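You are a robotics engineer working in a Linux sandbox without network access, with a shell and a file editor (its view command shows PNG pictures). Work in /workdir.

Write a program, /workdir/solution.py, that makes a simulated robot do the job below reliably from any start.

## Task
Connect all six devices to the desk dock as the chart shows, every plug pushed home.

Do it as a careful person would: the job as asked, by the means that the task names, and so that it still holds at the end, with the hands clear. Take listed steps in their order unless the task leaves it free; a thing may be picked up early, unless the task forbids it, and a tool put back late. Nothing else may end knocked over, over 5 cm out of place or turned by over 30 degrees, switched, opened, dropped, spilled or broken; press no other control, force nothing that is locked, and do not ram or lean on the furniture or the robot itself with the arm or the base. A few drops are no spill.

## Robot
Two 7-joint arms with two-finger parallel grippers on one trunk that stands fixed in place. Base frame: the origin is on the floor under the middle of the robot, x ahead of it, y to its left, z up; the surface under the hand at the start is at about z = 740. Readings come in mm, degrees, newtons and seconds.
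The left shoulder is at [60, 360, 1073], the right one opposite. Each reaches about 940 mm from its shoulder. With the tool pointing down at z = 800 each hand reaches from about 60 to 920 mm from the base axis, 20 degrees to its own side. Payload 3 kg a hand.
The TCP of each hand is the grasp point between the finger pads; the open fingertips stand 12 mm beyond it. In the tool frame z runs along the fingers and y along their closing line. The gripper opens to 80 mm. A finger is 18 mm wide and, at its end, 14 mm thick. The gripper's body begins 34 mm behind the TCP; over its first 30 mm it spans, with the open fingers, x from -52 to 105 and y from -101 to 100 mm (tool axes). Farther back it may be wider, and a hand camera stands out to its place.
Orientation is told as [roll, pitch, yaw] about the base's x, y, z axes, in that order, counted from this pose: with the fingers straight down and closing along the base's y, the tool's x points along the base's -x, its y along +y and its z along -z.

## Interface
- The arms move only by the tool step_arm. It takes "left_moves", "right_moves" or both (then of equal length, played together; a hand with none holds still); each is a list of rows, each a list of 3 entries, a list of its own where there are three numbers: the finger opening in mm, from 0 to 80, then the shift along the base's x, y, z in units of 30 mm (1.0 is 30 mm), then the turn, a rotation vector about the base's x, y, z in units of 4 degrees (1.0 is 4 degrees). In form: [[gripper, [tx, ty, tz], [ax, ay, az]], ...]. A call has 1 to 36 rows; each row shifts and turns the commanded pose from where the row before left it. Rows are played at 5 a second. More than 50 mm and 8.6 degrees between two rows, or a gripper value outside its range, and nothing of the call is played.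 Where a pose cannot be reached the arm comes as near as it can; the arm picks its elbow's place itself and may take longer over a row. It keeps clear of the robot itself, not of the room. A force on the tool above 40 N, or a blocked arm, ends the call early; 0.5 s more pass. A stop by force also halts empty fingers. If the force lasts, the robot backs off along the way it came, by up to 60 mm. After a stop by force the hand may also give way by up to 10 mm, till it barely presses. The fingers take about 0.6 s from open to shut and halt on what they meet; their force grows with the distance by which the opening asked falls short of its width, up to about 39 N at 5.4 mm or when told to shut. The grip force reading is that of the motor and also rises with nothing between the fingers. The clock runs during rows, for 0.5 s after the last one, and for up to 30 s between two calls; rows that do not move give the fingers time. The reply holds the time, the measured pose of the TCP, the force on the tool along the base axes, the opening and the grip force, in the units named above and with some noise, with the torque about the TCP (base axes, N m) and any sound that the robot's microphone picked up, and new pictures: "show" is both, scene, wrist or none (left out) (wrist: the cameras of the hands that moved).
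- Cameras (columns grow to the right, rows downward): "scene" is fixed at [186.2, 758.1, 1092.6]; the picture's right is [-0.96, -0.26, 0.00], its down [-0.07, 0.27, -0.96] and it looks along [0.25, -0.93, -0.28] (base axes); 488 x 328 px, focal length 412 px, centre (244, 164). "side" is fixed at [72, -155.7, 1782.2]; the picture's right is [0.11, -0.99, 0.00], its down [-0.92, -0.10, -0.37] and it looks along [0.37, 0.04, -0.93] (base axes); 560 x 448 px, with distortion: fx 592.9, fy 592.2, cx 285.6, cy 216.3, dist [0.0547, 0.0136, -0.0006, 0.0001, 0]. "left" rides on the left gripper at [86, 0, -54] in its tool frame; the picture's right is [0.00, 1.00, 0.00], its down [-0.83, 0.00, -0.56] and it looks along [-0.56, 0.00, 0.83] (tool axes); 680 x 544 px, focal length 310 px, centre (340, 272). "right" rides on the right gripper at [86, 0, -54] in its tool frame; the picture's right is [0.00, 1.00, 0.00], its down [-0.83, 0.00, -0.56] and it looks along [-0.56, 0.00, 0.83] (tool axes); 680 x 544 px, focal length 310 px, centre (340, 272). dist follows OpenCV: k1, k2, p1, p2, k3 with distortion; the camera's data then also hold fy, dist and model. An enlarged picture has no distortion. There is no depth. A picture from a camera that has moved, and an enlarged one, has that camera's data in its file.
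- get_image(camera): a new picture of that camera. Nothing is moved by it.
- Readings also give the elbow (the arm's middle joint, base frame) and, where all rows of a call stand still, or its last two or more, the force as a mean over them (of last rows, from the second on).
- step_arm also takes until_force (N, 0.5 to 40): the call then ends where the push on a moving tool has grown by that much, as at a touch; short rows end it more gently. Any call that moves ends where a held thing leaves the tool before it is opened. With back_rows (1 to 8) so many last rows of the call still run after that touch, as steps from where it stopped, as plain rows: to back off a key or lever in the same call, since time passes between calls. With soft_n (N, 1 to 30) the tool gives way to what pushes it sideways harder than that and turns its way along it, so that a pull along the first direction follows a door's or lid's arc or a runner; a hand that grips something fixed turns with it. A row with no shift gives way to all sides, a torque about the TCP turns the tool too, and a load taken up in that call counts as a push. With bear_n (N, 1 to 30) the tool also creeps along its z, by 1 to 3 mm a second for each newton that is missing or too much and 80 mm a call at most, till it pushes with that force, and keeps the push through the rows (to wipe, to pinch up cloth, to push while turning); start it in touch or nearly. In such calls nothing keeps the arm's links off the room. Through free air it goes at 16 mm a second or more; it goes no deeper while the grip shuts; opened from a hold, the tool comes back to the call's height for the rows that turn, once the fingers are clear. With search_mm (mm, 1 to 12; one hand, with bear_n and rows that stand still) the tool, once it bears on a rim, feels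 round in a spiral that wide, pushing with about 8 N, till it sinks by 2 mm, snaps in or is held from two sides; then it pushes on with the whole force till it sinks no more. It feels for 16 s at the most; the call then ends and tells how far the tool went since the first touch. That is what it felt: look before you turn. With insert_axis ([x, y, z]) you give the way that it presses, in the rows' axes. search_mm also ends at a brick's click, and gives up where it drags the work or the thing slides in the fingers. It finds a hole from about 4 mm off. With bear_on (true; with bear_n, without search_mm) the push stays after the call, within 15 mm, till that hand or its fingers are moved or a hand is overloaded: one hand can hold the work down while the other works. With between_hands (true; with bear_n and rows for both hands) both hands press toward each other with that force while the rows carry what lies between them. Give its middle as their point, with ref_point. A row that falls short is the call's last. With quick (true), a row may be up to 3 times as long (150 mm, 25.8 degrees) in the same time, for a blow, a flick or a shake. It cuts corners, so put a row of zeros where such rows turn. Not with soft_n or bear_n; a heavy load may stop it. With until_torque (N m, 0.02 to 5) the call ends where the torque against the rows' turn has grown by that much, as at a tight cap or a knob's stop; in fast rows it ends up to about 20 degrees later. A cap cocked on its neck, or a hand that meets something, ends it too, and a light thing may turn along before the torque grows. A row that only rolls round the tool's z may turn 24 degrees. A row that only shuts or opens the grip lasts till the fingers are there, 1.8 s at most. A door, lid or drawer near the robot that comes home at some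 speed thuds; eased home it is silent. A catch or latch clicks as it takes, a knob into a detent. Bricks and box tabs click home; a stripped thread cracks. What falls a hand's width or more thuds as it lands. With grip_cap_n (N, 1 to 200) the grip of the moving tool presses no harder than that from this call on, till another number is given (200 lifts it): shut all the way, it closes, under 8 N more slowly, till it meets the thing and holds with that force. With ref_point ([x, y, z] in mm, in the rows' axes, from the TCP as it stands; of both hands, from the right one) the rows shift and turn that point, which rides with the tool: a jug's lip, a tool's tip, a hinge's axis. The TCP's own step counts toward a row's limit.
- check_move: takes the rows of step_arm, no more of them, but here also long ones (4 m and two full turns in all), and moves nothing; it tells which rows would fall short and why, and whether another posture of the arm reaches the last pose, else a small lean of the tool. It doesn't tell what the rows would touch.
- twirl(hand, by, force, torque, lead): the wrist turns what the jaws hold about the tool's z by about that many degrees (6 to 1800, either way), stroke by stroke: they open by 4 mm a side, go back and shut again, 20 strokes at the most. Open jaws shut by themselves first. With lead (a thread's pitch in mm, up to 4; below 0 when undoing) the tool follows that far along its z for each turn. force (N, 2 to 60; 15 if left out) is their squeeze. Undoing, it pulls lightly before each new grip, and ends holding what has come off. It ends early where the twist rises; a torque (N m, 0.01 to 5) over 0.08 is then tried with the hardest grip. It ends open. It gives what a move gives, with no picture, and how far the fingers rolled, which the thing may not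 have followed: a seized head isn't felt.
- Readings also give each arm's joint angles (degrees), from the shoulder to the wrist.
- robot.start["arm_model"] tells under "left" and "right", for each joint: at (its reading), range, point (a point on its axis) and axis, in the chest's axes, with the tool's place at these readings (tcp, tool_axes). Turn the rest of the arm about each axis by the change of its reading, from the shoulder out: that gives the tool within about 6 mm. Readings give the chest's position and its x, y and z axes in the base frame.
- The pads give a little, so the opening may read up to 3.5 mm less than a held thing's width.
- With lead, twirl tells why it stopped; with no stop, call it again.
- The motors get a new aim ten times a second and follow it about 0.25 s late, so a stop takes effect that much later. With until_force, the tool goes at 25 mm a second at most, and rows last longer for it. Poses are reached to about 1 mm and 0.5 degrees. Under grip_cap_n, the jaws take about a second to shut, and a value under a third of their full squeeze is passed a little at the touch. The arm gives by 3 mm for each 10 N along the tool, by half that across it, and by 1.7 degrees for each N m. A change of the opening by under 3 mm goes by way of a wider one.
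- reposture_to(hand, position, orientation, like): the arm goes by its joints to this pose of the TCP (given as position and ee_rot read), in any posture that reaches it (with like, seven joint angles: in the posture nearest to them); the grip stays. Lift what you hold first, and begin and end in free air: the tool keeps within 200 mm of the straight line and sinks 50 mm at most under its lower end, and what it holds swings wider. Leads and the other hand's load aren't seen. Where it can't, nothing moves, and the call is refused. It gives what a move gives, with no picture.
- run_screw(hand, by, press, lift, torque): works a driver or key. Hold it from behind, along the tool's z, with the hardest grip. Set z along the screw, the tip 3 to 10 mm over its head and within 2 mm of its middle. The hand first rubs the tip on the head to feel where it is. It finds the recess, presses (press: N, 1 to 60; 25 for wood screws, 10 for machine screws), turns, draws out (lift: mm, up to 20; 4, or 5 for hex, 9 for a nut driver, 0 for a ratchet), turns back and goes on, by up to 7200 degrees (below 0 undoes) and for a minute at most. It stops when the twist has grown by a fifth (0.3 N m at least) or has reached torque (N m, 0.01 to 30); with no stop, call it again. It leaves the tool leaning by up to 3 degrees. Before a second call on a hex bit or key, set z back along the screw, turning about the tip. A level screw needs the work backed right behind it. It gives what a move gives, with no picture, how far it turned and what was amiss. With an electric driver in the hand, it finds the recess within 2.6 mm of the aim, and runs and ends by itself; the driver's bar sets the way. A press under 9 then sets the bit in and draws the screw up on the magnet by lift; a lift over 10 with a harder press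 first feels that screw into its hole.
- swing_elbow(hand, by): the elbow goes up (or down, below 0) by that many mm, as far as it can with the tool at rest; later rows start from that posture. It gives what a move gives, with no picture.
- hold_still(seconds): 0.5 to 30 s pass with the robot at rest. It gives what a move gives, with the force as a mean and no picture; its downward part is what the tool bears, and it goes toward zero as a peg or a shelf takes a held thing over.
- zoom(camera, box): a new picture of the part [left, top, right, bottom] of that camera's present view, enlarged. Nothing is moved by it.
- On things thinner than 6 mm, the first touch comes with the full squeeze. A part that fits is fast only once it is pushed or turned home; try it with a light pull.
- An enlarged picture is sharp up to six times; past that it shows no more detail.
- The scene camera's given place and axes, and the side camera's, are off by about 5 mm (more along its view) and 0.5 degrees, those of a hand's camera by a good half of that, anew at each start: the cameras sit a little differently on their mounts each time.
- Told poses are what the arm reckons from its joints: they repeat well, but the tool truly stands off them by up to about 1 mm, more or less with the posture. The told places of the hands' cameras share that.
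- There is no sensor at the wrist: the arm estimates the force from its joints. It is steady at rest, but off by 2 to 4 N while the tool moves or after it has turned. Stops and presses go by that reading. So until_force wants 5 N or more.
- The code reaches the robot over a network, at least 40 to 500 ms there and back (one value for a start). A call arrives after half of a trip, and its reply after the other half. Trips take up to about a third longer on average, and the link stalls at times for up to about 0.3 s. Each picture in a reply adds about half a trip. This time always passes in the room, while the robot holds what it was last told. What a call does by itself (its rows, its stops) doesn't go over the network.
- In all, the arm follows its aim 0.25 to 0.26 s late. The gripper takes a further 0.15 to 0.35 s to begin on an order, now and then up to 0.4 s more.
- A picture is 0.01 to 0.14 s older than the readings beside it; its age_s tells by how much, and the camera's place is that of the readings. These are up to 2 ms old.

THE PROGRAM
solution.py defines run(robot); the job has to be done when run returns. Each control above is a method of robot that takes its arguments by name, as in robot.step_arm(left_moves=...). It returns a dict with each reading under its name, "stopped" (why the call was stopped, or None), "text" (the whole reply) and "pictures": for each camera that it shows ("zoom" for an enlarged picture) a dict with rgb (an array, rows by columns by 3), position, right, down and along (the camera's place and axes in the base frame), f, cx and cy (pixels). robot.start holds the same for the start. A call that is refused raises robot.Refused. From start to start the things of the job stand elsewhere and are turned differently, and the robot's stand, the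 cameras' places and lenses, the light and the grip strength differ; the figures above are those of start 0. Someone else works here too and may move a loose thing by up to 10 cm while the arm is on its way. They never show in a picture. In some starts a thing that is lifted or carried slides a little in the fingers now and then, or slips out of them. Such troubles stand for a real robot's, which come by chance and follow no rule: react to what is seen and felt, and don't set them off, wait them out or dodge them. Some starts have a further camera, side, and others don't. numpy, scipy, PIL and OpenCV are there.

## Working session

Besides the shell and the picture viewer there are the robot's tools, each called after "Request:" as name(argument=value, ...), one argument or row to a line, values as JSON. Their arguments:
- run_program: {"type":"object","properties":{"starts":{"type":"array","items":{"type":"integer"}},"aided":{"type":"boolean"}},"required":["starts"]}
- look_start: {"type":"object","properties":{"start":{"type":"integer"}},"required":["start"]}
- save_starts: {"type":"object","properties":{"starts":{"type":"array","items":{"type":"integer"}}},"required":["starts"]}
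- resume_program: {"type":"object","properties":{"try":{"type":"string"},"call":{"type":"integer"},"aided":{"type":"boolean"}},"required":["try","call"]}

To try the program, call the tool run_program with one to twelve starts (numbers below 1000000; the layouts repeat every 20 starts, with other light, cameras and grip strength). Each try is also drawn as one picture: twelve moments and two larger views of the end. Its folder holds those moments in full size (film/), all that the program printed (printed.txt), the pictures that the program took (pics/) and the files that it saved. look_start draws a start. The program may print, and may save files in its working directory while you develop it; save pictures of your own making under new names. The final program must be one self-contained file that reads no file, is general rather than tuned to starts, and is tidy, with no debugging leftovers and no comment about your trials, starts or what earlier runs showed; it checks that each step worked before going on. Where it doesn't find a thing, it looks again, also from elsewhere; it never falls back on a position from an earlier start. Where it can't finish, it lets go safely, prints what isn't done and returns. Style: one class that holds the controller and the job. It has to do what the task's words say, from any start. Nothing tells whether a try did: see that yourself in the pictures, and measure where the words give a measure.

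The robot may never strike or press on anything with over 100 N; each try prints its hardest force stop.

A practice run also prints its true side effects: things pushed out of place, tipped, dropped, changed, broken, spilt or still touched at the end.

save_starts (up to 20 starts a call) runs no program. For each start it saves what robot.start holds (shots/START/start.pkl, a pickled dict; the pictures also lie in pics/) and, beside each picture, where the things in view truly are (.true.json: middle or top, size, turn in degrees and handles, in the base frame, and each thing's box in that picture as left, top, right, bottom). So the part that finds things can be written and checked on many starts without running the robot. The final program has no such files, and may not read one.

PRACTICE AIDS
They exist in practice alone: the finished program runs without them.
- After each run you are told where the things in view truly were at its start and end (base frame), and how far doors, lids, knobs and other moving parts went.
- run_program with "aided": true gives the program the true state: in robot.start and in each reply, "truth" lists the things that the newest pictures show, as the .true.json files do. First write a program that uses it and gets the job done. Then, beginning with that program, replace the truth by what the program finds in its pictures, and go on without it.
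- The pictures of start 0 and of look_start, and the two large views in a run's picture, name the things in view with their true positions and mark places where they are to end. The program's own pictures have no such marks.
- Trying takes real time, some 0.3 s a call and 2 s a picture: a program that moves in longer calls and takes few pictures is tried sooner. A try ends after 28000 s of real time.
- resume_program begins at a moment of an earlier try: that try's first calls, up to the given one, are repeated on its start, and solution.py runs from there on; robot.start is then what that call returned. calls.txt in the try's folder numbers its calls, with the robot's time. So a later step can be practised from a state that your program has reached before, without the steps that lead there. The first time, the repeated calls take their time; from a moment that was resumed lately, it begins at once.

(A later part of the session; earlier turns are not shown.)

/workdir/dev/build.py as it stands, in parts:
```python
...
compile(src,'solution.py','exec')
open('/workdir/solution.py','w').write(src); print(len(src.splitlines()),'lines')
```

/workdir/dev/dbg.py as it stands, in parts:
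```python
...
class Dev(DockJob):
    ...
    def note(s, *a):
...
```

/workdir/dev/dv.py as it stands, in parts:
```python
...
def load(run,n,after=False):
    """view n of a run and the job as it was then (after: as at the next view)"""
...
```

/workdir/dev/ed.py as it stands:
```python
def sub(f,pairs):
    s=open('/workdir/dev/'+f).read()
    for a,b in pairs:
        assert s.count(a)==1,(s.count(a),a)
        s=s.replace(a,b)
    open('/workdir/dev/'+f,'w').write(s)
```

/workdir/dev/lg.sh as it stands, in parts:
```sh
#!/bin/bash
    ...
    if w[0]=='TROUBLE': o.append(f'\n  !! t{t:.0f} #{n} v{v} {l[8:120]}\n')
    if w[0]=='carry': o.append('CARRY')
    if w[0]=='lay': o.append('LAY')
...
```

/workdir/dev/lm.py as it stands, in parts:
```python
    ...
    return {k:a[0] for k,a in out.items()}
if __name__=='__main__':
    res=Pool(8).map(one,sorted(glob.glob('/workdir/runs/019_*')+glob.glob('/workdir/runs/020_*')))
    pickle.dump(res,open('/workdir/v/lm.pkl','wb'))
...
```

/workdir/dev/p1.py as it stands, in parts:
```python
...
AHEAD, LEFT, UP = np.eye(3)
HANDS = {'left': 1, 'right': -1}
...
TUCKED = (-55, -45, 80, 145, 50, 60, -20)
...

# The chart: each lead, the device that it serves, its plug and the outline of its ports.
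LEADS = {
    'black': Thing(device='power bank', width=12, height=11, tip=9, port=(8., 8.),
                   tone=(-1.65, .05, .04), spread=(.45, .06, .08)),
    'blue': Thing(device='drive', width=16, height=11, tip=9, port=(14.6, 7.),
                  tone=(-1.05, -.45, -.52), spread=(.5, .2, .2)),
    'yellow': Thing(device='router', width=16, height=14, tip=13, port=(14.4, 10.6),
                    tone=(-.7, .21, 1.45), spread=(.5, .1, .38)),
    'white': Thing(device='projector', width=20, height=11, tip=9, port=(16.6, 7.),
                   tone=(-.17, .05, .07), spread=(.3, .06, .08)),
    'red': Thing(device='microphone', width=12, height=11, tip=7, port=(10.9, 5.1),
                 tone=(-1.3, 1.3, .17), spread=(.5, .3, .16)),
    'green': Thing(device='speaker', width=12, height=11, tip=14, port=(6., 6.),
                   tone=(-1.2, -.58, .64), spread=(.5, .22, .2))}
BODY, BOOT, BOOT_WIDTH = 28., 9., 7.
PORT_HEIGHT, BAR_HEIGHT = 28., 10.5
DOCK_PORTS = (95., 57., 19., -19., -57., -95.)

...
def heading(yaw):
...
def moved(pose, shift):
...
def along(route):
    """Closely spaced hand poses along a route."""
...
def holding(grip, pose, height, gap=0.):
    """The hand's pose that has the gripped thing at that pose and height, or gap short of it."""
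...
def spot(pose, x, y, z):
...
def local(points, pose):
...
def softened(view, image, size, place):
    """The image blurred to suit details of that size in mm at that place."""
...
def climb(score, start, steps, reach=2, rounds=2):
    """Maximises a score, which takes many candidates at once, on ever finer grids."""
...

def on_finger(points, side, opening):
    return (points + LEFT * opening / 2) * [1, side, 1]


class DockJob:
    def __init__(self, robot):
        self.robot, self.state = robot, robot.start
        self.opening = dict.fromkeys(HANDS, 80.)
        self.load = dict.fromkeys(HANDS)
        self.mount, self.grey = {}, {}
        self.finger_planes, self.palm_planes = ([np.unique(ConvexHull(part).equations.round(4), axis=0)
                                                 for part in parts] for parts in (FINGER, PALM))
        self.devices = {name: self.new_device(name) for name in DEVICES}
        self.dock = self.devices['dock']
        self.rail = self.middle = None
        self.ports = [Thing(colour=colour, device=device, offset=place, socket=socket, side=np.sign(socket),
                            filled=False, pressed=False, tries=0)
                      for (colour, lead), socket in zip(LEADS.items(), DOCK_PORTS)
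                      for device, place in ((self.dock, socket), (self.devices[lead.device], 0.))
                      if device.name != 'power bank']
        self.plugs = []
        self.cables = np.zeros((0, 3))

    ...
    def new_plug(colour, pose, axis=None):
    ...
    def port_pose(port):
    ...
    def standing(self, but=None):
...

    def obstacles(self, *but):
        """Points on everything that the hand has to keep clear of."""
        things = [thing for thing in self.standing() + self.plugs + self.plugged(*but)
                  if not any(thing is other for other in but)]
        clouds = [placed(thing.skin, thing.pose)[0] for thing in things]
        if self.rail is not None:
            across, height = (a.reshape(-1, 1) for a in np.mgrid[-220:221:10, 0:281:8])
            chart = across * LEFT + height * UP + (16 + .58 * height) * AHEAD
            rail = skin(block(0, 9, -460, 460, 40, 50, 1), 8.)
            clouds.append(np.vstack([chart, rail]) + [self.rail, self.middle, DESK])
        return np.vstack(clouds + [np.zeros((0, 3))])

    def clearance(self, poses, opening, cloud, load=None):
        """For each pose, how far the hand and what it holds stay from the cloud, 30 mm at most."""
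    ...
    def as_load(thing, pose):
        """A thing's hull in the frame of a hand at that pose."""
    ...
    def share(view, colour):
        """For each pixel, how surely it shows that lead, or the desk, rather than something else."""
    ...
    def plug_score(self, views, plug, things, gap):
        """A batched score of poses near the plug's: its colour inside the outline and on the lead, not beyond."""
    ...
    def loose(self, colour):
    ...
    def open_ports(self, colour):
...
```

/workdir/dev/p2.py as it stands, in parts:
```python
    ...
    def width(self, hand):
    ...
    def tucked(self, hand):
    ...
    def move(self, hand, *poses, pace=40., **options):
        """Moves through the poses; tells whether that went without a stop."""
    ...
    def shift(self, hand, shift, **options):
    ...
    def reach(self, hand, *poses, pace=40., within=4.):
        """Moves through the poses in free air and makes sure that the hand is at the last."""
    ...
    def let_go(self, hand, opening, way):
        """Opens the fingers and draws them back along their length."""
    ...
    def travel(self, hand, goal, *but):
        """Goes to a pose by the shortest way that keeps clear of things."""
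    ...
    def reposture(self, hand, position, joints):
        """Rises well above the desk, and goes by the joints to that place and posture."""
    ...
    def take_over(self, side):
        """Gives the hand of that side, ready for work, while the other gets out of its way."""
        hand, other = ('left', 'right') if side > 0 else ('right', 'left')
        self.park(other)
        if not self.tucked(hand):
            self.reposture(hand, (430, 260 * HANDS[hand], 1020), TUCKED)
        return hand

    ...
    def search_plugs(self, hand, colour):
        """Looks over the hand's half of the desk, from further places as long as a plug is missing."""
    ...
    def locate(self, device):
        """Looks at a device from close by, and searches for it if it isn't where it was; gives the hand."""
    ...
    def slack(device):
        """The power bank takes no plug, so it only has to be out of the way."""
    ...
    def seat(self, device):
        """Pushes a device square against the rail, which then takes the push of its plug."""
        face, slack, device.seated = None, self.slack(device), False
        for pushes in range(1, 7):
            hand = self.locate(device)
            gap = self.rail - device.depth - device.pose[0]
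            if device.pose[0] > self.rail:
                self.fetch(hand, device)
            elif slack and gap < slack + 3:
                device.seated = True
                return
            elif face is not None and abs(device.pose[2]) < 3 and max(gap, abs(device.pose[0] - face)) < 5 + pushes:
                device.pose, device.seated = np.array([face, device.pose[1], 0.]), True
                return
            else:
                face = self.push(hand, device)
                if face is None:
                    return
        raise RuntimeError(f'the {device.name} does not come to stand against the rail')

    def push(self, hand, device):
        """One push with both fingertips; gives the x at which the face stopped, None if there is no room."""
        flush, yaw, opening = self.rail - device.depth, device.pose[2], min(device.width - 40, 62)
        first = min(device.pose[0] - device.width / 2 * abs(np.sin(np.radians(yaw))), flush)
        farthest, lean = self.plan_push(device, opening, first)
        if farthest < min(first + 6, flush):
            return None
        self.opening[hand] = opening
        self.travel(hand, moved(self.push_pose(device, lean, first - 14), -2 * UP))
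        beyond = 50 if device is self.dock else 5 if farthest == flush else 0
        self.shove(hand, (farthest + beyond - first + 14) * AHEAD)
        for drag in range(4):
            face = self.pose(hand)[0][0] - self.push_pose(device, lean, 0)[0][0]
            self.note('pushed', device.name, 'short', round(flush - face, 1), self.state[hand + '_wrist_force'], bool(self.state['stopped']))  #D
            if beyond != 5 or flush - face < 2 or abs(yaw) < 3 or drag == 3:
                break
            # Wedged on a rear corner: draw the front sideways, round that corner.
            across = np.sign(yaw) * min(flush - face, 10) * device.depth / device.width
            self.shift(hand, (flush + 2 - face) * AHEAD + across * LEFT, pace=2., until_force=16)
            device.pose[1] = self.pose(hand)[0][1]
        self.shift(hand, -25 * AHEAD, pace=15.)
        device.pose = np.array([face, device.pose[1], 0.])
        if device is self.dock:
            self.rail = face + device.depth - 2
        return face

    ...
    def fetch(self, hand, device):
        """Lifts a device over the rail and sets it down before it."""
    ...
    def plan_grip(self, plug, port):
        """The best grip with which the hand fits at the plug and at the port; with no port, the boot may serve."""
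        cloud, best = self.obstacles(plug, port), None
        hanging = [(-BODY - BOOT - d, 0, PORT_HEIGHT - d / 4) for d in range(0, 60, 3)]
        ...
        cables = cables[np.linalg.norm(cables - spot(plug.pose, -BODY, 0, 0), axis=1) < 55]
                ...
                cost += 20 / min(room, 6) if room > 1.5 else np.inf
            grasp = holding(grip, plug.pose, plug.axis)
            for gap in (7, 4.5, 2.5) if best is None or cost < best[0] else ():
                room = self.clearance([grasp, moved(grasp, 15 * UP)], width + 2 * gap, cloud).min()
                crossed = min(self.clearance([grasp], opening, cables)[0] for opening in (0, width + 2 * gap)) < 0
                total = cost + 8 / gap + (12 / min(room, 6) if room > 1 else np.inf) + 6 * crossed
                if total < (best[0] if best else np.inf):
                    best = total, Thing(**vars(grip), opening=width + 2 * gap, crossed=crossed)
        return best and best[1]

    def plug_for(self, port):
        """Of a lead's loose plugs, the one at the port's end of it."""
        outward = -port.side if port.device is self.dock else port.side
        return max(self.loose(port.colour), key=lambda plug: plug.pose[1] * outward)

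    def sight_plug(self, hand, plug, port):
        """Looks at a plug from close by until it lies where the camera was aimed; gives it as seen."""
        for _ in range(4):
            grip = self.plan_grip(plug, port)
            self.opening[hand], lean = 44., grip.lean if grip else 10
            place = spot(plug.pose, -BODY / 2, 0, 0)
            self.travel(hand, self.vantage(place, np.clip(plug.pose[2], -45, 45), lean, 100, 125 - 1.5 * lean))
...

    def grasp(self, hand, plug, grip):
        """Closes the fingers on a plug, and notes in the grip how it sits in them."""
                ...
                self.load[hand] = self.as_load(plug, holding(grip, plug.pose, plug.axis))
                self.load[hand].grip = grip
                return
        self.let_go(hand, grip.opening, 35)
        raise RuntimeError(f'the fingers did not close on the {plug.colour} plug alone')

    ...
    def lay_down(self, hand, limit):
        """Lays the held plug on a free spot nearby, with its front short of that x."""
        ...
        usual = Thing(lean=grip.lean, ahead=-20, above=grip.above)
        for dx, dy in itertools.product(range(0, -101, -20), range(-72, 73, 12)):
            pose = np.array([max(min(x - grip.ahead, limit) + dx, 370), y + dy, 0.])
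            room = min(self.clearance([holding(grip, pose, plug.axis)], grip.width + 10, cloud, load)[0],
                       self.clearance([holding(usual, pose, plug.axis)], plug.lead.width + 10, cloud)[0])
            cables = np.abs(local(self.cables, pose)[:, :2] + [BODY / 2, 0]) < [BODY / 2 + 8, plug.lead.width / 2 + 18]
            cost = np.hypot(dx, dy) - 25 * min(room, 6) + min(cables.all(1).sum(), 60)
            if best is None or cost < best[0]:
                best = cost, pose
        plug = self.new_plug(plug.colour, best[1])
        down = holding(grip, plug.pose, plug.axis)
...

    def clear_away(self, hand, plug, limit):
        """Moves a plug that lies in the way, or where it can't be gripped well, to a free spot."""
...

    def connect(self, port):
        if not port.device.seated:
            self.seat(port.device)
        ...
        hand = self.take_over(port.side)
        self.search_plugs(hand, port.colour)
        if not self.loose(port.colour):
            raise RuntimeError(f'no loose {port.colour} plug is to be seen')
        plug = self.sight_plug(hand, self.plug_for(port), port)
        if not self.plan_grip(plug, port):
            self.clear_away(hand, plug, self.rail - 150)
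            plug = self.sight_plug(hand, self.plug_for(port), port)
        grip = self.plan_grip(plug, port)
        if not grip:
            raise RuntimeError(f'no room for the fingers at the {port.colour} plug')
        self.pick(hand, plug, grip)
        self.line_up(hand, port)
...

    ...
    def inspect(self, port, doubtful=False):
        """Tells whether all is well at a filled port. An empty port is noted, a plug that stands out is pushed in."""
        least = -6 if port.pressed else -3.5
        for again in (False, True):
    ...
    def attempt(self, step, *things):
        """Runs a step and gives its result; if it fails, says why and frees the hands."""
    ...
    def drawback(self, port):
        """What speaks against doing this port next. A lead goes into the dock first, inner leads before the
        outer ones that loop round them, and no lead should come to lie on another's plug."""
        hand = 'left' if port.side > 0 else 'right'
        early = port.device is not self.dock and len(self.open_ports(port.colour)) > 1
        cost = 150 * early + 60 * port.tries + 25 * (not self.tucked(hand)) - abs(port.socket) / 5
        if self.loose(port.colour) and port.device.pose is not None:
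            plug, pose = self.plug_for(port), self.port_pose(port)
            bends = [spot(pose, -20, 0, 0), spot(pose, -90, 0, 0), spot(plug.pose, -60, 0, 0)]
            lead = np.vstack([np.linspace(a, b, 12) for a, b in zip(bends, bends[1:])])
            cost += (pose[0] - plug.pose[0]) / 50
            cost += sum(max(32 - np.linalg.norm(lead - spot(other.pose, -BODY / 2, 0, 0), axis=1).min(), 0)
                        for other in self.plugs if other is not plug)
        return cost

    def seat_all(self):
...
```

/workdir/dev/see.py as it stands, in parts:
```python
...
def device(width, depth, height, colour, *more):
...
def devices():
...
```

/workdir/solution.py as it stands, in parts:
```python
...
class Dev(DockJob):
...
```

View /workdir/v/a.png

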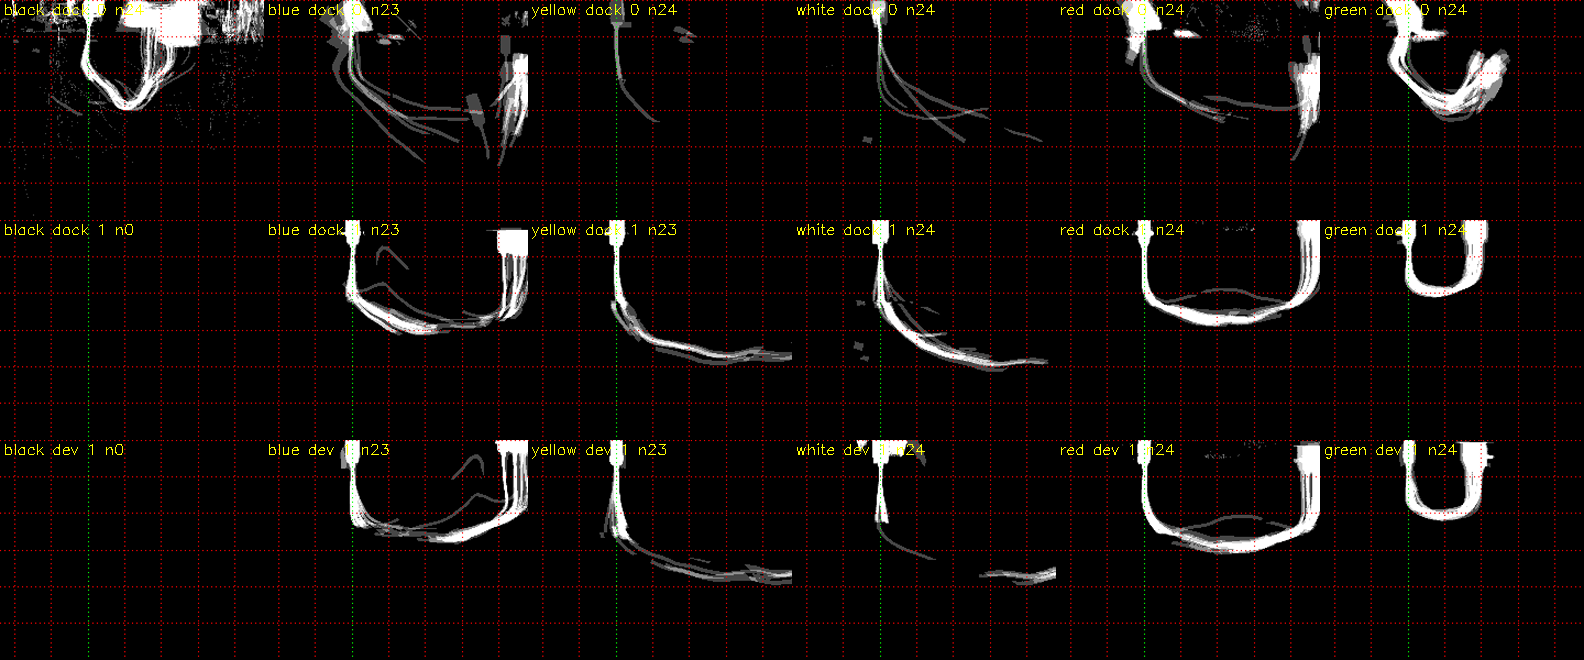

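```bash
cd /workdir; python - <<'E'
import glob,re,numpy as np,collections
A=collections.defaultdict(list);Q=[];S=[]
for f in sorted(glob.glob('runs/0[12][890]_*/log.txt')):
    if not re.search('01[89]|020',f): continue
    last=None
    for l in open(f):
        m=re.search(r'#\d+ t[\d.]+ ([lr]) .*q\[([^\]]*)\]',l)
        if m: last=(m[1],eval(m[2]))
        w=l.split()
        if w and w[0]=='inspect':
            A[w[1],w[2]].append(float(w[-4]))
            if float(w[-4])<-1.2: print(f[5:16],l.strip())
        if w and w[0]=='NEXT' and last: Q.append(last[1])
        if w and w[0]=='INSERT' and 'snap True' in l: S.append(float(re.search(r'short \[\s*(-?[\d.]+)',l)[1]))
for k,a in A.items(): print(k,len(a),np.percentile(a,[0,10,50,90,100]).round(1))
Q=np.array(Q); print(np.percentile(Q,[0,5,50,95,99,100],axis=0).round()); print(np.percentile(S,[0,5,25,50,75,95,100]))
E
cat dev/dbg.py; cat dev/t8.py
```

```text
018_start47 inspect blue dock -3.0 0.3 -1 0.73
018_start47 inspect green speaker -1.9 0.5 0 0.78
018_start47 inspect white projector -1.6 -0.3 0 0.59
018_start48 inspect red microphone -2.1 1.8 4 0.41
018_start49 inspect red dock -3.3 -1.2 -4 0.38
018_start50 inspect blue drive -1.9 3.8 0 0.79
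018_start51 inspect red microphone -1.8 -2.7 -6 0.47
019_start53 inspect red dock -2.3 1.8 2 0.4
019_start58 inspect red dock -1.9 -1.7 -4 0.45
019_start59 inspect red dock -1.4 -0.6 -4 0.38
019_start63 inspect black dock -1.6 -0.4 0 0.45
019_start63 inspect blue dock -1.9 0.1 0 0.69
019_start63 inspect yellow dock -1.4 -0.5 0 0.65
019_start70 inspect red microphone -1.4 -1.1 -4 0.41
020_start61 inspect red dock -1.6 -0.8 -2 0.4
020_start61 inspect white dock -1.4 1.0 1 0.58
020_start61 inspect red dock -1.4 -1.3 -3 0.41
020_start64 inspect yellow router -1.6 -0.2 -1 0.73
020_start64 inspect black dock -1.4 0.6 0 0.39
020_start67 inspect black dock -1.4 -0.4 0 0.39
020_start67 inspect white dock -2.1 -0.6 0 0.74
020_start67 inspect green dock -1.6 0.5 3 0.51
020_start69 inspect blue dock -3.1 -0.3 -4 0.79
020_start73 inspect white dock -5.9 0.7 0 0.71
020_start73 inspect white dock -6.3 0.7 0 0.7
020_start73 inspect red microphone -2.3 -2.1 -6 0.41
020_start77 inspect white projector -1.8 0.3 0 0.6
020_start77 inspect red microphone -2.5 -1.8 -6 0.43
020_start77 inspect green dock -1.8 -1.3 -4 0.5
020_start80 inspect red dock -2.6 2.1 4 0.36
('white', 'projector') 33 [-1.8 -0.9 -0.4  0.7  1.1]
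('red', 'microphone') 32 [-2.5 -1.8  0.6  1.2  6.1]
('green', 'speaker') 33 [-1.9 -0.7  0.2  1.4  1.8]
('green', 'dock') 33 [-1.8 -0.9  0.4  1.7  3.8]
('red', 'dock') 33 [-3.3 -1.8 -0.4  1.3  4. ]
('white', 'dock') 35 [-6.3 -1.3 -0.2  0.9  6.3]
('yellow', 'dock') 33 [-1.4 -0.8  0.4  2.2  5.8]
('blue', 'dock') 33 [-3.1 -0.9  0.   1.2  6.6]
('black', 'dock') 33 [-1.6 -1.   0.5  2.3  8.4]
('blue', 'drive') 33 [-1.9 -0.3  0.5  1.8  2.6]
('yellow', 'router') 32 [-1.6 -0.9  0.   1.6  4.4]
[[-140.  -80.    2.   78.   -7.  -33. -133.]
 [-124.  -68.  101.   99.   47.   16.  -87.]
 [ -91.  -53.  120.  127.   72.   34.  -22.]
 [ -70.  -25.  133.  148.  138.   48.    5.]
 [ -23.  -11.  164.  152.  162.   63.   11.]
 [  -3.   18.  165.  160.  165.   67.   17.]]
[-8.    -2.9   -1.1   -0.5    0.1    1.055  4.9  ]


# ---- development wrapper
import pickle, time, traceback
np.set_printoptions(suppress=True, precision=1, linewidth=250)
class Tap:
    def __init__(s, robot, log):
        s.r, s.log, s.start, s.Refused, s.n, s.truth = robot, log, robot.start, robot.Refused, 0, None
    def __getattr__(s, name):
        def call(**kw):
            r = getattr(s.r, name)(**kw); s.n += 1
            s.truth = r.get('truth')
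            if 'time' in r and 'left_position' in r:
                hs = [h for h in HANDS if h + '_moves' in kw or kw.get('hand') == h] or ['left']
                ex = [l[:150] for l in r['text'].split('\n') if not any(l.startswith(k) for k in ("time", "left_", "right_", "chest", "left joints", "right joints", "stops so", "head pan"))]
                for h in hs:
                    s.log.write(f"    #{s.n} t{r['time']} {h[0]} n{len(kw.get(h + '_moves', []))} p{r[h + '_position']} r{r[h + '_ee_rot']} F{r[h + '_wrist_force']} w{r[h + '_gripper_width']} el{[round(e) for e in r[h + '_elbow']]} q{[round(e) for e in r[h + '_joint angles']]} {r['stopped'] or ''} {ex or ''}\n")
            return r
        return call
class Dev(DockJob):
    def __init__(s, robot):
        s.log = open('log.txt', 'w', buffering=1); s.nv = 0
        super().__init__(Tap(robot, s.log))
    def note(s, *a):
        s.log.write(' '.join(str(x) for x in a) + '\n')
    def snapshot(s):
        return pickle.loads(pickle.dumps(dict(dev={k: (d.pose, d.seated) for k, d in s.devices.items()}, plugs=[(p.colour, p.pose, getattr(p, 'quality', 0)) for p in s.plugs], filled=[p.filled for p in s.ports], rail=s.rail, middle=s.middle, mount=s.mount, grey=s.grey, cables=s.cables.astype(np.float32)[:4000])))
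    def develop(s, view):
        d = dict(vars(view)); d['rgb'] = cv2.imencode('.jpg', view.rgb[:, :, ::-1], [cv2.IMWRITE_JPEG_QUALITY, 97, cv2.IMWRITE_JPEG_SAMPLING_FACTOR, cv2.IMWRITE_JPEG_SAMPLING_FACTOR_444])[1]
        view = super().develop(view)
        pickle.dump(dict(view=d, job=s.snapshot(), truth=s.robot.truth), open(f'v{s.nv:03d}.pkl', 'wb'))
        s.note(f'VIEW {s.nv} #{s.robot.n} cpu {time.process_time():.0f}'); s.nv += 1
        return view
def run(robot):
    job = Dev(robot)
    try:
        job.work()
    except Exception:
        print(traceback.format_exc()[-1200:])
    print('t', job.state['time'], 'views', job.nv, 'calls', job.robot.n)
    job.note('END', job.snapshot()['dev'])
from dv import *
import cProfile,pstats
for s in sys.argv[1:]:
    J=newjob(); D,P=pickle.load(open(f'/workdir/runs/s{s}/all.pkl','rb'))
    for k in D: J.devices[k].pose=D[k].copy()
    J.rail,J.middle=D['dock'][0]+90,D['dock'][1]
    for d in J.devices.values(): d.pose[0]=J.rail-d.depth; d.pose[2]=0
    for c,p,*_ in P:
        if abs(p[2])>120: p=np.r_[p[0]+30,p[1],0]
        J.plugs.append(J.new_plug(c,p))
    J.state={'left_joint angles':[0]*7,'right_joint angles':[40]*7}; o=[]
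    while ports:=[p for p in J.ports if not p.filled]:
        p=min(ports,key=J.drawback); o.append(f'{p.colour[:3]}{"" if p.device is J.dock else "*"}{J.drawback(p)+abs(p.socket)/5:.0f}')
        pl=J.plug_for(p); g=J.plan_grip(pl,p); o[-1]+=f'/{g.lean}{"x"*bool(g.crossed)}' if g else '/NONE'
        J.plugs=[q for q in J.plugs if q is not pl]; p.filled=True
        J.state={'left_joint angles':[40*p.side]*7,'right_joint angles':[-40*p.side]*7}
    print(s,*o)
```

```bash
cd /workdir/dev; cat > in1.py <<'E'
from dv import *
import re
from multiprocessing import Pool
cv2.setNumThreads(1)
def one(R):
    run=os.path.basename(R).replace('_start','_'); out=[]
    for l in open(R+'/log.txt'):
        w=l.split()
        if w and w[0]=='VIEW': n=int(w[1])
        if w and w[0]=='inspect':
            J,v=load(run,n); p=[p for p in J.ports if p.colour==w[1] and p.device.name==w[2]][0]; home=J.port_pose(p); r=[float(w[-4])]
            for gaps in ((3.5,2.5,1.5,1),(3.5,2.5,1.5,1,.7)):
                plug=J.new_plug(p.colour,home,PORT_HEIGHT)
                for gap in gaps:
                    soft=[(v,softened(v,J.share(v,plug.colour),gap*.6,spot(plug.pose,0,0,0)))]
                    plug.pose,q=climb(J.plug_score(soft,plug,J.standing(),gap),plug.pose,np.array([.7,.6,0])*gap)
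                r.append(local(spot(plug.pose,0,0,0),home)[0])
            out.append((run,n,w[1],w[2],*r))
    return out
if __name__=='__main__':
    res=sum(Pool(2).map(one,sorted(glob.glob('/workdir/runs/019_*')+glob.glob('/workdir/runs/020_*'))),[])
    pickle.dump(res,open('/workdir/v/in.pkl','wb'))
    for k in sorted({r[2:4] for r in res}):
        a=np.array([r[4:] for r in res if r[2:4]==k and r[0]!='020_66'])
        print(k,*[np.percentile(c,[0,10,50,90,100]).round(1) for c in a.T])
    print([ (r[0],r[1],r[2],round(float(r[5]),1)) for r in res if r[5]<-1.7])
E
time python in1.py; python sv.py 3 .8 020_77:45,020 2>/dev/null; grep -B1 "inspect red" ../runs/020_start77/log.txt ../runs/020_start80/log.txt | cut -c1-90
```

```text
('black', 'dock') [-1.6 -1.3  0.2  2.   2.3] [-1.6 -1.2  0.5  2.2  6.1] [-1.6 -1.   0.3  1.9  6.7]
('blue', 'dock') [-3.1 -0.9  0.2  1.   1.6] [-3.  -1.   0.2  1.   2.3] [-3.  -1.1  0.2  1.   1.8]
('blue', 'drive') [-0.7  0.2  0.5  1.7  1.8] [-0.5  0.4  0.7  1.6  2.1] [-0.6  0.3  0.8  1.7  2.1]
('green', 'dock') [-1.8 -0.8  0.3  1.3  1.9] [-0.9 -0.5  0.5  1.6  3. ] [-0.9 -0.2  1.1  1.7  2.2]
('green', 'speaker') [-1.1 -0.5  0.2  1.1  1.4] [-0.7 -0.5  0.1  1.1  1.4] [-0.7 -0.4  0.   0.9  1.6]
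('red', 'dock') [-2.6 -1.8 -0.6  0.6  1.4] [-4.6 -0.8  0.3  0.9  1.9] [-4.1 -0.4  0.4  1.3  2.2]
('red', 'microphone') [-2.5 -1.2  0.7  1.1  2.1] [-2.1 -0.3  0.5  1.2  2.1] [-1.9 -0.2  0.9  1.6  3.6]
('white', 'dock') [-6.3 -1.8 -0.2  0.6  1.6] [-6.3 -1.8 -0.2  0.6  1.6] [-6.3 -1.8 -0.3  0.7  1.6]
('white', 'projector') [-1.8 -0.6 -0.1  0.5  0.7] [-1.9 -0.6 -0.1  0.5  0.7] [-1.7 -0.4 -0.1  0.8  0.9]
('yellow', 'dock') [-1.4 -1.   0.4  1.6  2.5] [-1.4 -1.   0.2  1.5  2.1] [-2.1 -0.4  0.5  2.2  2.6]
('yellow', 'router') [-1.6 -1.1  0.   1.1  2.5] [-1.9 -1.2  0.   0.8  2.5] [-1.7 -1.4  0.   0.7  2. ]
[('019_59', 54, 'red', -2.1), ('019_63', 51, 'blue', -1.9), ('020_64', 42, 'yellow', -1.9), ('020_67', 49, 'white', -2.1), ('020_69', 53, 'red', -1.8), ('020_69', 59, 'blue', -3.0), ('020_73', 34, 'white', -5.9), ('020_73', 36, 'white', -6.3), ('020_77', 44, 'white', -1.9), ('020_80', 52, 'red', -4.6)]
../runs/020_start77/log.txt-VIEW 45 #258 cpu 61
../runs/020_start77/log.txt:inspect red microphone -2.5 -1.8 -6 0.43
--
../runs/020_start77/log.txt-VIEW 48 #264 cpu 62
../runs/020_start77/log.txt:inspect red dock -0.9 -1.7 -6 0.43
--
../runs/020_start80/log.txt-VIEW 52 #264 cpu 57
../runs/020_start80/log.txt:inspect red dock -2.6 2.1 4 0.36
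--
../runs/020_start80/log.txt-VIEW 55 #270 cpu 58
../runs/020_start80/log.txt:inspect red microphone -0.9 -2.6 -6 0.4
real	0m22.052s
user	0m41.044s
sys	0m1.474s
```

```bash
cd /workdir/dev; cat > e32.py <<'E'
from ed import sub
sub('p1.py',[
("# The chart: each lead, the device that it serves, its plug and the outline of its ports.",
 "# The chart: each lead, the device that it serves, its plug, the outline of its ports, and how far\n# from them its loop lies when both ends are in."),
("tip=9, port=(8., 8.),","tip=9, port=(8., 8.), loop=145,"),
("tip=9, port=(14.6, 7.),","tip=9, port=(14.6, 7.), loop=150,"),
("tip=13, port=(14.4, 10.6),","tip=13, port=(14.4, 10.6), loop=190,"),
("tip=9, port=(16.6, 7.),","tip=9, port=(16.6, 7.), loop=195,"),
("tip=7, port=(10.9, 5.1),","tip=7, port=(10.9, 5.1), loop=140,"),
("tip=14, port=(6., 6.),","tip=14, port=(6., 6.), loop=140,"),
("DOCK_PORTS = (95., 57., 19., -19., -57., -95.)","SOCKETS = dict(zip(LEADS, (95., 57., 19., -19., -57., -95.)))"),
("""        self.ports = [Thing(colour=colour, device=device, offset=place, socket=socket, side=np.sign(socket),
                            filled=False, pressed=False, tries=0)
                      for (colour, lead), socket in zip(LEADS.items(), DOCK_PORTS)
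                      for device, place in ((self.dock, socket), (self.devices[lead.device], 0.))
                      if device.name != 'power bank']
        self.plugs = []
""","""        self.stops = []
        self.ports = [Thing(colour=colour, device=device, offset=place, side=np.sign(socket),
                            filled=False, pressed=False, tries=0)
                      for colour, socket in SOCKETS.items()
                      for device, place in ((self.dock, socket), (self.devices[LEADS[colour].device], 0.))
                      if device.name != 'power bank']
        self.plugs, self.misses = [], dict.fromkeys(LEADS, 0)
"""),
("""def on_finger(points""",'''def encloses(colour, other):
    """Whether one lead's loop lies round the other's."""
    return SOCKETS[other] / SOCKETS[colour] > 1


def on_finger(points'''),
("""    def obstacles(self, *but):""",'''    def intrusion(self, colour, plug):
        """How far a loose plug lies under another lead's loop, or within a loop that its own has to go round."""
        device = self.devices[LEADS[colour].device]
        if colour == plug.colour or device.pose is None:
            return 0.
        x, y = self.dock.pose[0], self.dock.pose[1] + SOCKETS[colour]
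        turn = np.linspace(0, np.pi, 20)
        bow = np.c_[x - 85 - (LEADS[colour].loop - 85) * np.sin(turn), y + (device.pose[1] - y) * np.sin(turn / 2) ** 2]
        loop = np.float32([(x + 60, y), *bow, (x + 60, device.pose[1])])
        inside = np.array([cv2.pointPolygonTest(loop, spot(plug.pose, -back, 0, 0)[:2].tolist(), True)
                           for back in (0, BODY / 2, BODY)])
        return max(22 + (-np.abs(inside) if encloses(colour, plug.colour) else inside).max(), 0.)

    def obstacles(self, *but):'''),
])
sub('p2.py',[
("""        if not self.tucked(hand):
            self.reposture(hand, (430, 260 * HANDS[hand], 1020), TUCKED)""",
"""        if not self.tucked(hand) or self.state[hand + '_joint angles'][4] > 150:
            self.reposture(hand, (430, 260 * HANDS[hand], 1020), TUCKED)"""),
("""        face, slack, device.seated = None, self.slack(device), False
        for pushes in range(1, 7):
            hand = self.locate(device)
            gap = self.rail - device.depth - device.pose[0]
            if device.pose[0] > self.rail:
                self.fetch(hand, device)
            elif slack and gap < slack + 3:
                device.seated = True
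                return
            elif face is not None and abs(device.pose[2]) < 3 and max(gap, abs(device.pose[0] - face)) < 5 + pushes:
                device.pose, device.seated = np.array([face, device.pose[1], 0.]), True
                return
            else:
""","""        face, slack, device.seated = None, self.slack(device), False
        for tolerance in range(5, 12):
            hand = self.locate(device)
            skew = np.radians(abs(device.pose[2])) * max(device.width, device.depth) / 2
            if face is not None and max(abs(device.pose[0] - face), 2.4 * skew) < tolerance:
                self.place_rail(face + device.depth - 2)
                if self.rail - device.depth - face < tolerance:
                    device.pose, device.seated = np.array([face, device.pose[1], 0.]), True
                    return
            if device.pose[0] > self.rail:
                self.fetch(hand, device)
            elif slack and self.rail - device.depth - device.pose[0] < slack + 3:
                device.seated = True
                return
            else:
"""),
("""    def push(self, hand, device):""",'''    def place_rail(self, stop):
        """The rail stands at the farthest x to which the back of a device has been pushed."""
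        if stop > self.rail + 2:
            for device in self.standing():
                device.seated = False
        self.stops.append(stop)
        self.rail = max(self.stops)

    def push(self, hand, device):'''),
("""        if device is self.dock:
            self.rail = face + device.depth - 2
""",""),
("""        for _ in range(4):
            grip = self.plan_grip(plug, port)
""","""        for _ in range(4):
            self.take_over(HANDS[hand])
            grip = self.plan_grip(plug, port)
"""),
("""        grasp = holding(grip, plug.pose, plug.axis)
        self.note('pick', plug.colour, grip)  #D
        self.opening[hand] = grip.opening
        self.travel(hand, moved(grasp, 22 * UP), plug)
        self.reach(hand, moved(grasp, 14 * UP), within=.8)
        if not self.move(hand, grasp, pace=3., until_force=9):
            self.shift(hand, .7 * UP)
""","""        grasp = holding(grip, plug.pose, plug.axis)
        # After a miss the fingers come down before or behind the plug, and comb off the leads that lie on it.
        comb = (0, 26, -34)[self.misses[plug.colour] % 3] * heading(plug.pose[2])
        if self.clearance(along([moved(grasp, comb), grasp]), grip.opening, self.obstacles(plug)).min() < 1:
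            comb = 0 * comb
        self.note('pick', plug.colour, grip, comb)  #D
        self.opening[hand] = grip.opening
        self.travel(hand, moved(grasp, comb + 22 * UP), plug)
        self.reach(hand, moved(grasp, comb + 14 * UP), within=.8)
        if not self.move(hand, moved(grasp, comb), pace=3., until_force=9):
            self.shift(hand, .7 * UP)
        if comb.any():
            self.shift(hand, -comb, pace=4., until_force=12)
"""),
("""                self.load[hand].grip = grip
                return
        self.let_go(hand, grip.opening, 35)
""","""                self.load[hand].grip, self.misses[plug.colour] = grip, 0
                return
        self.misses[plug.colour] += 1
        self.let_go(hand, grip.opening, 35)
"""),
("""        for dx, dy in itertools.product(range(0, -101, -20), range(-72, 73, 12)):
            pose = np.array([max(min(x - grip.ahead, limit) + dx, 370), y + dy, 0.])
            room = min(self.clearance([holding(grip, pose, plug.axis)], grip.width + 10, cloud, load)[0],
                       self.clearance([holding(usual, pose, plug.axis)], plug.lead.width + 10, cloud)[0])
            cables = np.abs(local(self.cables, pose)[:, :2] + [BODY / 2, 0]) < [BODY / 2 + 8, plug.lead.width / 2 + 18]
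            cost = np.hypot(dx, dy) - 25 * min(room, 6) + min(cables.all(1).sum(), 60)
            if best is None or cost < best[0]:
                best = cost, pose
""","""        for front, across in itertools.product(np.arange(limit, min(limit, 370) - 1, -15), range(-96, 97, 8)):
            plug.pose = pose = np.array([front, y + across, 0.])
            cables = np.abs(local(self.cables, pose)[:, :2] + [BODY / 2, 0]) < [BODY / 2 + 8, plug.lead.width / 2 + 18]
            cost = np.hypot(front + grip.ahead - x, across) + min(cables.all(1).sum(), 60)
            if best is None or cost < best[0]:
                cost += 8 * sum(self.intrusion(colour, plug) for colour in LEADS)
            if best is None or cost < best[0]:
                room = min(self.clearance([holding(grip, pose, plug.axis)], grip.width + 10, cloud, load)[0],
                           self.clearance([holding(usual, pose, plug.axis)], plug.lead.width + 10, cloud)[0])
                cost += 60 * max(6 - room, 0)
            if best is None or cost < best[0]:
                best = cost, pose
"""),
("""        plug = self.sight_plug(hand, self.plug_for(port), port)
        if not self.plan_grip(plug, port):
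""","""        for other in self.in_the_way(port):
            self.note('IN THE WAY', other.colour, other.pose, self.intrusion(port.colour, other))  #D
            self.attempt(self.clear_away, hand, other, self.rail - 150)
        plug = self.sight_plug(hand, self.plug_for(port), port)
        if not self.plan_grip(plug, port):
"""),
("""    def connect(self, port):
""","""    def in_the_way(self, port):
        return [plug for plug in self.plugs if self.intrusion(port.colour, plug) > 2]

    def connect(self, port):
"""),
("least = -6 if port.pressed else -3.5","least = -6 if port.pressed else -2.2"),
("""        \"\"\"What speaks against doing this port next. A lead goes into the dock first, inner leads before the
        outer ones that loop round them, and no lead should come to lie on another's plug.\"\"\"
        hand = 'left' if port.side > 0 else 'right'
        early = port.device is not self.dock and len(self.open_ports(port.colour)) > 1
        cost = 150 * early + 60 * port.tries + 25 * (not self.tucked(hand)) - abs(port.socket) / 5
        if self.loose(port.colour) and port.device.pose is not None:
            plug, pose = self.plug_for(port), self.port_pose(port)
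            bends = [spot(pose, -20, 0, 0), spot(pose, -90, 0, 0), spot(plug.pose, -60, 0, 0)]
            lead = np.vstack([np.linspace(a, b, 12) for a, b in zip(bends, bends[1:])])
            cost += (pose[0] - plug.pose[0]) / 50
            cost += sum(max(32 - np.linalg.norm(lead - spot(other.pose, -BODY / 2, 0, 0), axis=1).min(), 0)
                        for other in self.plugs if other is not plug)
        return cost
""","""        \"\"\"What speaks against doing this port next. A lead goes into the dock first, inner leads before the
        outer ones that loop round them, and no lead should come to lie on another's plug.\"\"\"
        early = port.device is not self.dock and len(self.open_ports(port.colour)) > 1
        inner = sum(encloses(port.colour, colour) for colour in LEADS if self.open_ports(colour))
        idle = not self.tucked('left' if port.side > 0 else 'right')
        return 50 * port.tries + 140 * (early + inner) + 10 * idle + 15 * len(self.in_the_way(port))
"""),
])
E
python e32.py; grep -n "socket\|DOCK_PORTS" p1.py p2.py; cat > t9.py <<'E'
from dv import *
import re
for R in sorted(glob.glob('/workdir/runs/019_*')+glob.glob('/workdir/runs/020_*')):
    run=os.path.basename(R).replace('_start','_')
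    for l in open(R+'/log.txt'):
        w=l.split()
        if w and w[0]=='VIEW': n=int(w[1])
        if w and w[0]=='NEXT': break
    J,v=load(run,n+1); J.cables=np.zeros((0,3))
    J.state={'left_joint angles':[0]*7,'right_joint angles':[40]*7}; o=[]
    def fake(hand,*a,**k): return True
    J.travel=J.reach=J.move=J.let_go=J.check_hold=fake
    t=time.process_time()
    while ports:=[p for p in J.ports if not p.filled]:
        p=min(ports,key=J.drawback); o.append(f'{p.colour[:3]}{"" if p.device is J.dock else "*"}')
        for q in J.in_the_way(p):
            old=q.pose.copy(); i=J.intrusion(p.colour,q); g=J.plan_grip(q,None); J.plugs=[x for x in J.plugs if x is not q]
            if not g: o.append('NOGRIP'); continue
            P=holding(g,q.pose,q.axis); J.load['left']=J.as_load(q,P); J.load['left'].grip=g; J.pose=lambda h:P
            J.lay_down('left',J.rail-150); z=J.plugs[-1]; ref=np.r_[J.dock.pose[:2],0]
            o.append(f'[{q.colour[:3]} {i:.0f} {(old-ref)[:2].round().astype(int).tolist()}->{(z.pose-ref)[:2].round().astype(int).tolist()} {sum(J.intrusion(c,z) for c in LEADS):.0f}]')
        if J.loose(p.colour): pl=J.plug_for(p); J.plugs=[q for q in J.plugs if q is not pl]
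        else: o.append('?')
        p.filled=True
        J.state={'left_joint angles':[40*p.side]*7,'right_joint angles':[-40*p.side]*7}
    print(run,*o,f'{time.process_time()-t:.0f}s')
E
python t9.py
```

```text
p1.py:229:        self.ports = [Thing(colour=colour, device=device, offset=place, side=np.sign(socket),
p1.py:231:                      for colour, socket in SOCKETS.items()
p1.py:232:                      for device, place in ((self.dock, socket), (self.devices[LEADS[colour].device], 0.))
019_52 bla blu blu* yel yel* gre [red 5 [-55, -78]->[-68, -69] 0] gre* red red* whi whi* 0s
019_53 gre gre* red red* whi whi* bla blu blu* yel yel* 0s
019_54 gre gre* red red* whi whi* bla blu blu* yel yel* 0s
019_55 gre gre* red red* whi whi* bla blu blu* yel yel* 0s
019_56 gre gre* red red* whi whi* bla [blu 34 [-30, 107]->[-68, 67] 0] blu blu* yel yel* 0s
019_57 gre gre* red red* whi whi* bla blu blu* yel yel* 0s
019_58 gre gre* red red* bla blu blu* yel yel* whi whi* 0s
019_59 gre gre* red red* whi whi* bla blu blu* yel yel* 0s
019_60 gre gre* red red* whi whi* bla blu blu* yel yel* 0s
019_63 gre gre* red red* whi whi* bla blu blu* yel yel* 0s
019_65 gre gre* bla blu blu* yel yel* red [whi 16 [-42, -47]->[-68, -33] 0] red* whi whi* 0s
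019_70 gre gre* red red* whi whi* bla blu blu* yel yel* 0s
020_61 gre [red 37 [-32, -110]->[-68, -72] 0] gre* red red* whi whi* bla [blu 25 [-33, 98]->[-68, 72] 0] blu blu* yel yel* 1s
020_62 gre gre* red red* whi whi* bla blu blu* yel yel* 0s
020_64 gre gre* red red* whi whi* bla blu blu* yel yel* 0s
020_66 gre gre* bla blu blu* yel yel* red [whi 4 [-38, -39]->[-68, -30] 0] red* whi whi* 0s
020_67 gre gre* red red* whi whi* bla blu blu* yel yel* 0s
020_68 gre gre* red red* whi whi* bla [blu 3 [-98, 77]->[-98, 68] 0] blu blu* yel yel* 0s
020_69 gre gre* red red* whi whi* bla blu blu* yel yel* 0s
020_71 gre gre* bla blu blu* yel yel* red [whi 12 [-49, -47]->[-68, -29] 0] red* whi whi* 0s
020_73 gre gre* red red* whi whi* bla blu blu* yel yel* 0s
020_76 gre gre* red red* whi whi* bla [blu 34 [-30, 107]->[-68, 66] 0] blu blu* yel yel* 0s
020_77 gre gre* red red* whi whi* bla blu blu* yel yel* 0s
020_80 gre gre* red red* whi whi* bla blu blu* yel yel* 0s
```

```bash
cd /workdir/dev; cat > e33.py <<'E'
from ed import sub
sub('p1.py',[
('''        """How far a loose plug lies under another lead's loop, or within a loop that its own has to go round."""''',
 '''        """How near a loose plug comes to lying under another lead, or within a loop that its own must go round."""'''),
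("def intrusion(self, colour, plug):","def intrusion(self, colour, plug, margin):"),
("return max(22 + (","return max(margin + (")])
sub('p2.py',[
("cost += 8 * sum(self.intrusion(colour, plug) for colour in LEADS)","cost += 6 * sum(self.intrusion(colour, plug, 32) for colour in LEADS)"),
("if self.intrusion(port.colour, plug) > 2]","if self.intrusion(port.colour, plug, 20)]"),
("""        self.search_plugs(hand, port.colour)
        if not self.loose(port.colour):
            raise RuntimeError(f'no loose {port.colour} plug is to be seen')
        for other in self.in_the_way(port):
            self.note('IN THE WAY', other.colour, other.pose, self.intrusion(port.colour, other))  #D
            self.attempt(self.clear_away, hand, other, self.rail - 150)
        plug = self.sight_plug(hand, self.plug_for(port), port)
        if not self.plan_grip(plug, port):
            self.clear_away(hand, plug, self.rail - 150)
            plug = self.sight_plug(hand, self.plug_for(port), port)
""","""        plug = self.seek_plug(hand, port)
        for other in self.in_the_way(port):
            self.note('WAY', other.colour, other.pose, round(self.intrusion(port.colour, other, 20)))  #D
            self.attempt(self.clear_away, hand, other, self.rail - 150)
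            plug = self.seek_plug(hand, port)
        if not self.plan_grip(plug, port):
            self.clear_away(hand, plug, self.rail - 150)
            plug = self.seek_plug(hand, port)
"""),
("""    def grasp(self, hand, plug, grip):""","""    def seek_plug(self, hand, port):
        self.search_plugs(hand, port.colour)
        if not self.loose(port.colour):
            raise RuntimeError(f'no loose {port.colour} plug is to be seen')
        return self.sight_plug(hand, self.plug_for(port), port)

    def grasp(self, hand, plug, grip):"""),
])
E
python e33.py; sed -i 's/J.intrusion(p.colour,q)/J.intrusion(p.colour,q,20)/; s/J.intrusion(c,z)/J.intrusion(c,z,32)/' t9.py; python t9.py | grep "\["
sed -i "s/    if w\[0\]=='carry'/    if w[0]=='WAY': o.append(f'WAY({w[1][:3]} {w[-1]})')\n    if w[0]=='carry'/" lg.sh
cat > res.py <<'E'
# res.py run view 'python to run with job restored'
import sys,pickle,base64,glob
R=sorted(glob.glob('/workdir/runs/'+sys.argv[1].replace('_','_start')))[0]
s=pickle.load(open(f'{R}/v{int(sys.argv[2]):03d}.pkl','rb'))['job']; s['cables']=s['cables'][:0]
src=''.join(open(f'/workdir/dev/{f}.py').read() for f in ('p1','p2','dbg'))
src+=f'''
import base64
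def run(robot):
    J=job=Dev(robot); s=pickle.loads(base64.b64decode({base64.b64encode(pickle.dumps(s))!r}))
    for k,(p,se) in s['dev'].items(): J.devices[k].pose,J.devices[k].seated=p,se
    for c,p,q in s['plugs']: J.plugs.append(J.new_plug(c,p)); J.plugs[-1].quality=q
    for p,f in zip(J.ports,s['filled']): p.filled=f
    J.rail,J.middle,J.mount,J.grey=s['rail'],s['middle'],s['mount'],s['grey']; J.stops=[J.rail]
    J.opening={{h:round(min(80.,J.width(h)),1) for h in HANDS}}
    P={{(p.colour,p.device.name):p for p in J.ports}}
    try: exec({sys.argv[3]!r},globals(),locals())
    except Exception: print(traceback.format_exc()[-1200:])
    print('t', job.state['time'], 'views', job.nv, 'calls', job.robot.n)
'''
open('/workdir/solution.py','w').write(src)
E
python res.py 020_61 44 "J.work()"; sed -n 236,239p ../runs/020_start61/calls.txt | cut -c1-120
```

```text
019_52 bla blu blu* yel yel* gre [red 3 [-55, -78]->[-68, -61] 0] gre* red red* whi whi* 0s
019_56 gre gre* red red* whi whi* bla [blu 32 [-30, 107]->[-68, 59] 0] blu blu* yel yel* 0s
019_65 gre gre* bla blu blu* yel yel* red [whi 14 [-42, -47]->[-68, -25] 0] red* whi whi* 0s
020_61 gre [red 35 [-32, -110]->[-68, -64] 1] gre* red red* whi whi* bla [blu 23 [-33, 98]->[-68, 64] 1] blu blu* yel yel* 1s
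020_66 gre gre* bla blu blu* yel yel* red [whi 2 [-38, -39]->[-68, -22] 0] red* whi whi* 0s
020_68 gre gre* red red* whi whi* bla [blu 1 [-98, 77]->[-68, 60] 0] blu blu* yel yel* 0s
020_71 gre gre* bla blu blu* yel yel* red [whi 10 [-49, -47]->[-68, -21] 0] red* whi whi* 0s
020_76 gre gre* red red* whi whi* bla [blu 32 [-30, 107]->[-68, 58] 0] blu blu* yel yel* 0s
236 477.3 s step_arm
237 481.3 s step_arm
238 481.7 s get_image
239 484.9 s step_arm
```

Request:
resume_program(
  try="020_start61",
  call=236,
)

```text
start 61: the program ran to its end; ended at 879 s after 217 calls; force stops 4, the hardest at 40 N; side effects: none; picture: runs/021_start61/film.png
truly, at the start (base frame, mm): yellow lead middle [307.0, 144.0, 742.0]; yellow plug middle [443.0, -34.0, 747.0], turned -86.0 degrees; yellow plug middle [421.0, 336.0, 747.0], turned -87.0 degrees; blue lead middle [430.0, 151.0, 742.0]; blue plug middle [511.0, 38.0, 745.0], turned -83.0 degrees; blue plug middle [483.0, 267.0, 745.0], turned -83.0 degrees; black lead middle [388.0, 102.0, 744.0]; black plug middle [415.0, 36.0, 746.0], turned -98.0 degrees; green lead middle [418.0, -257.0, 743.0]; green plug middle [477.0, -202.0, 745.0], turned -82.0 degrees; green plug middle [490.0, -294.0, 745.0], turned -82.0 degrees; red lead middle [392.0, -251.0, 742.0]; red plug middle [513.0, -166.0, 745.0], turned -106.0 degrees; red plug middle [449.0, -388.0, 745.0], turned -106.0 degrees; white lead middle [318.0, -281.0, 742.0]; white plug middle [410.0, -77.0, 745.0], turned -81.0 degrees
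truly, at the end (base frame, mm): yellow lead middle [418.0, 139.0, 748.0]; yellow plug middle [544.0, -49.0, 768.0], turned -92.0 degrees; yellow plug middle [545.0, 314.0, 768.0], turned -90.0 degrees; blue lead middle [468.0, 115.0, 753.0]; blue plug middle [543.0, -12.0, 768.0], turned -90.0 degrees; blue plug middle [528.0, 234.0, 768.0], turned -90.0 degrees; black lead middle [471.0, 53.0, 762.0]; black plug middle [543.0, 27.0, 768.0], turned -90.0 degrees; green lead middle [481.0, -205.0, 763.0]; green plug middle [546.0, -163.0, 768.0], turned -90.0 degrees; green plug middle [550.0, -244.0, 768.0], turned -90.0 degrees; red lead middle [454.0, -239.0, 752.0]; red plug middle [542.0, -125.0, 768.0], turned -90.0 degrees; red plug middle [552.0, -349.0, 768.0], turned -90.0 degrees; white lead middle [413.0, -267.0, 749.0]; white plug middle [543.0, -87.0, 768.0], turned -90.0 degrees
494 s: the fingers did not close on the blue plug alone
638 s: the black plug is not to be seen
686 s: the black plug does not enter the port of the dock
t 878.8 views 57 calls 217
```

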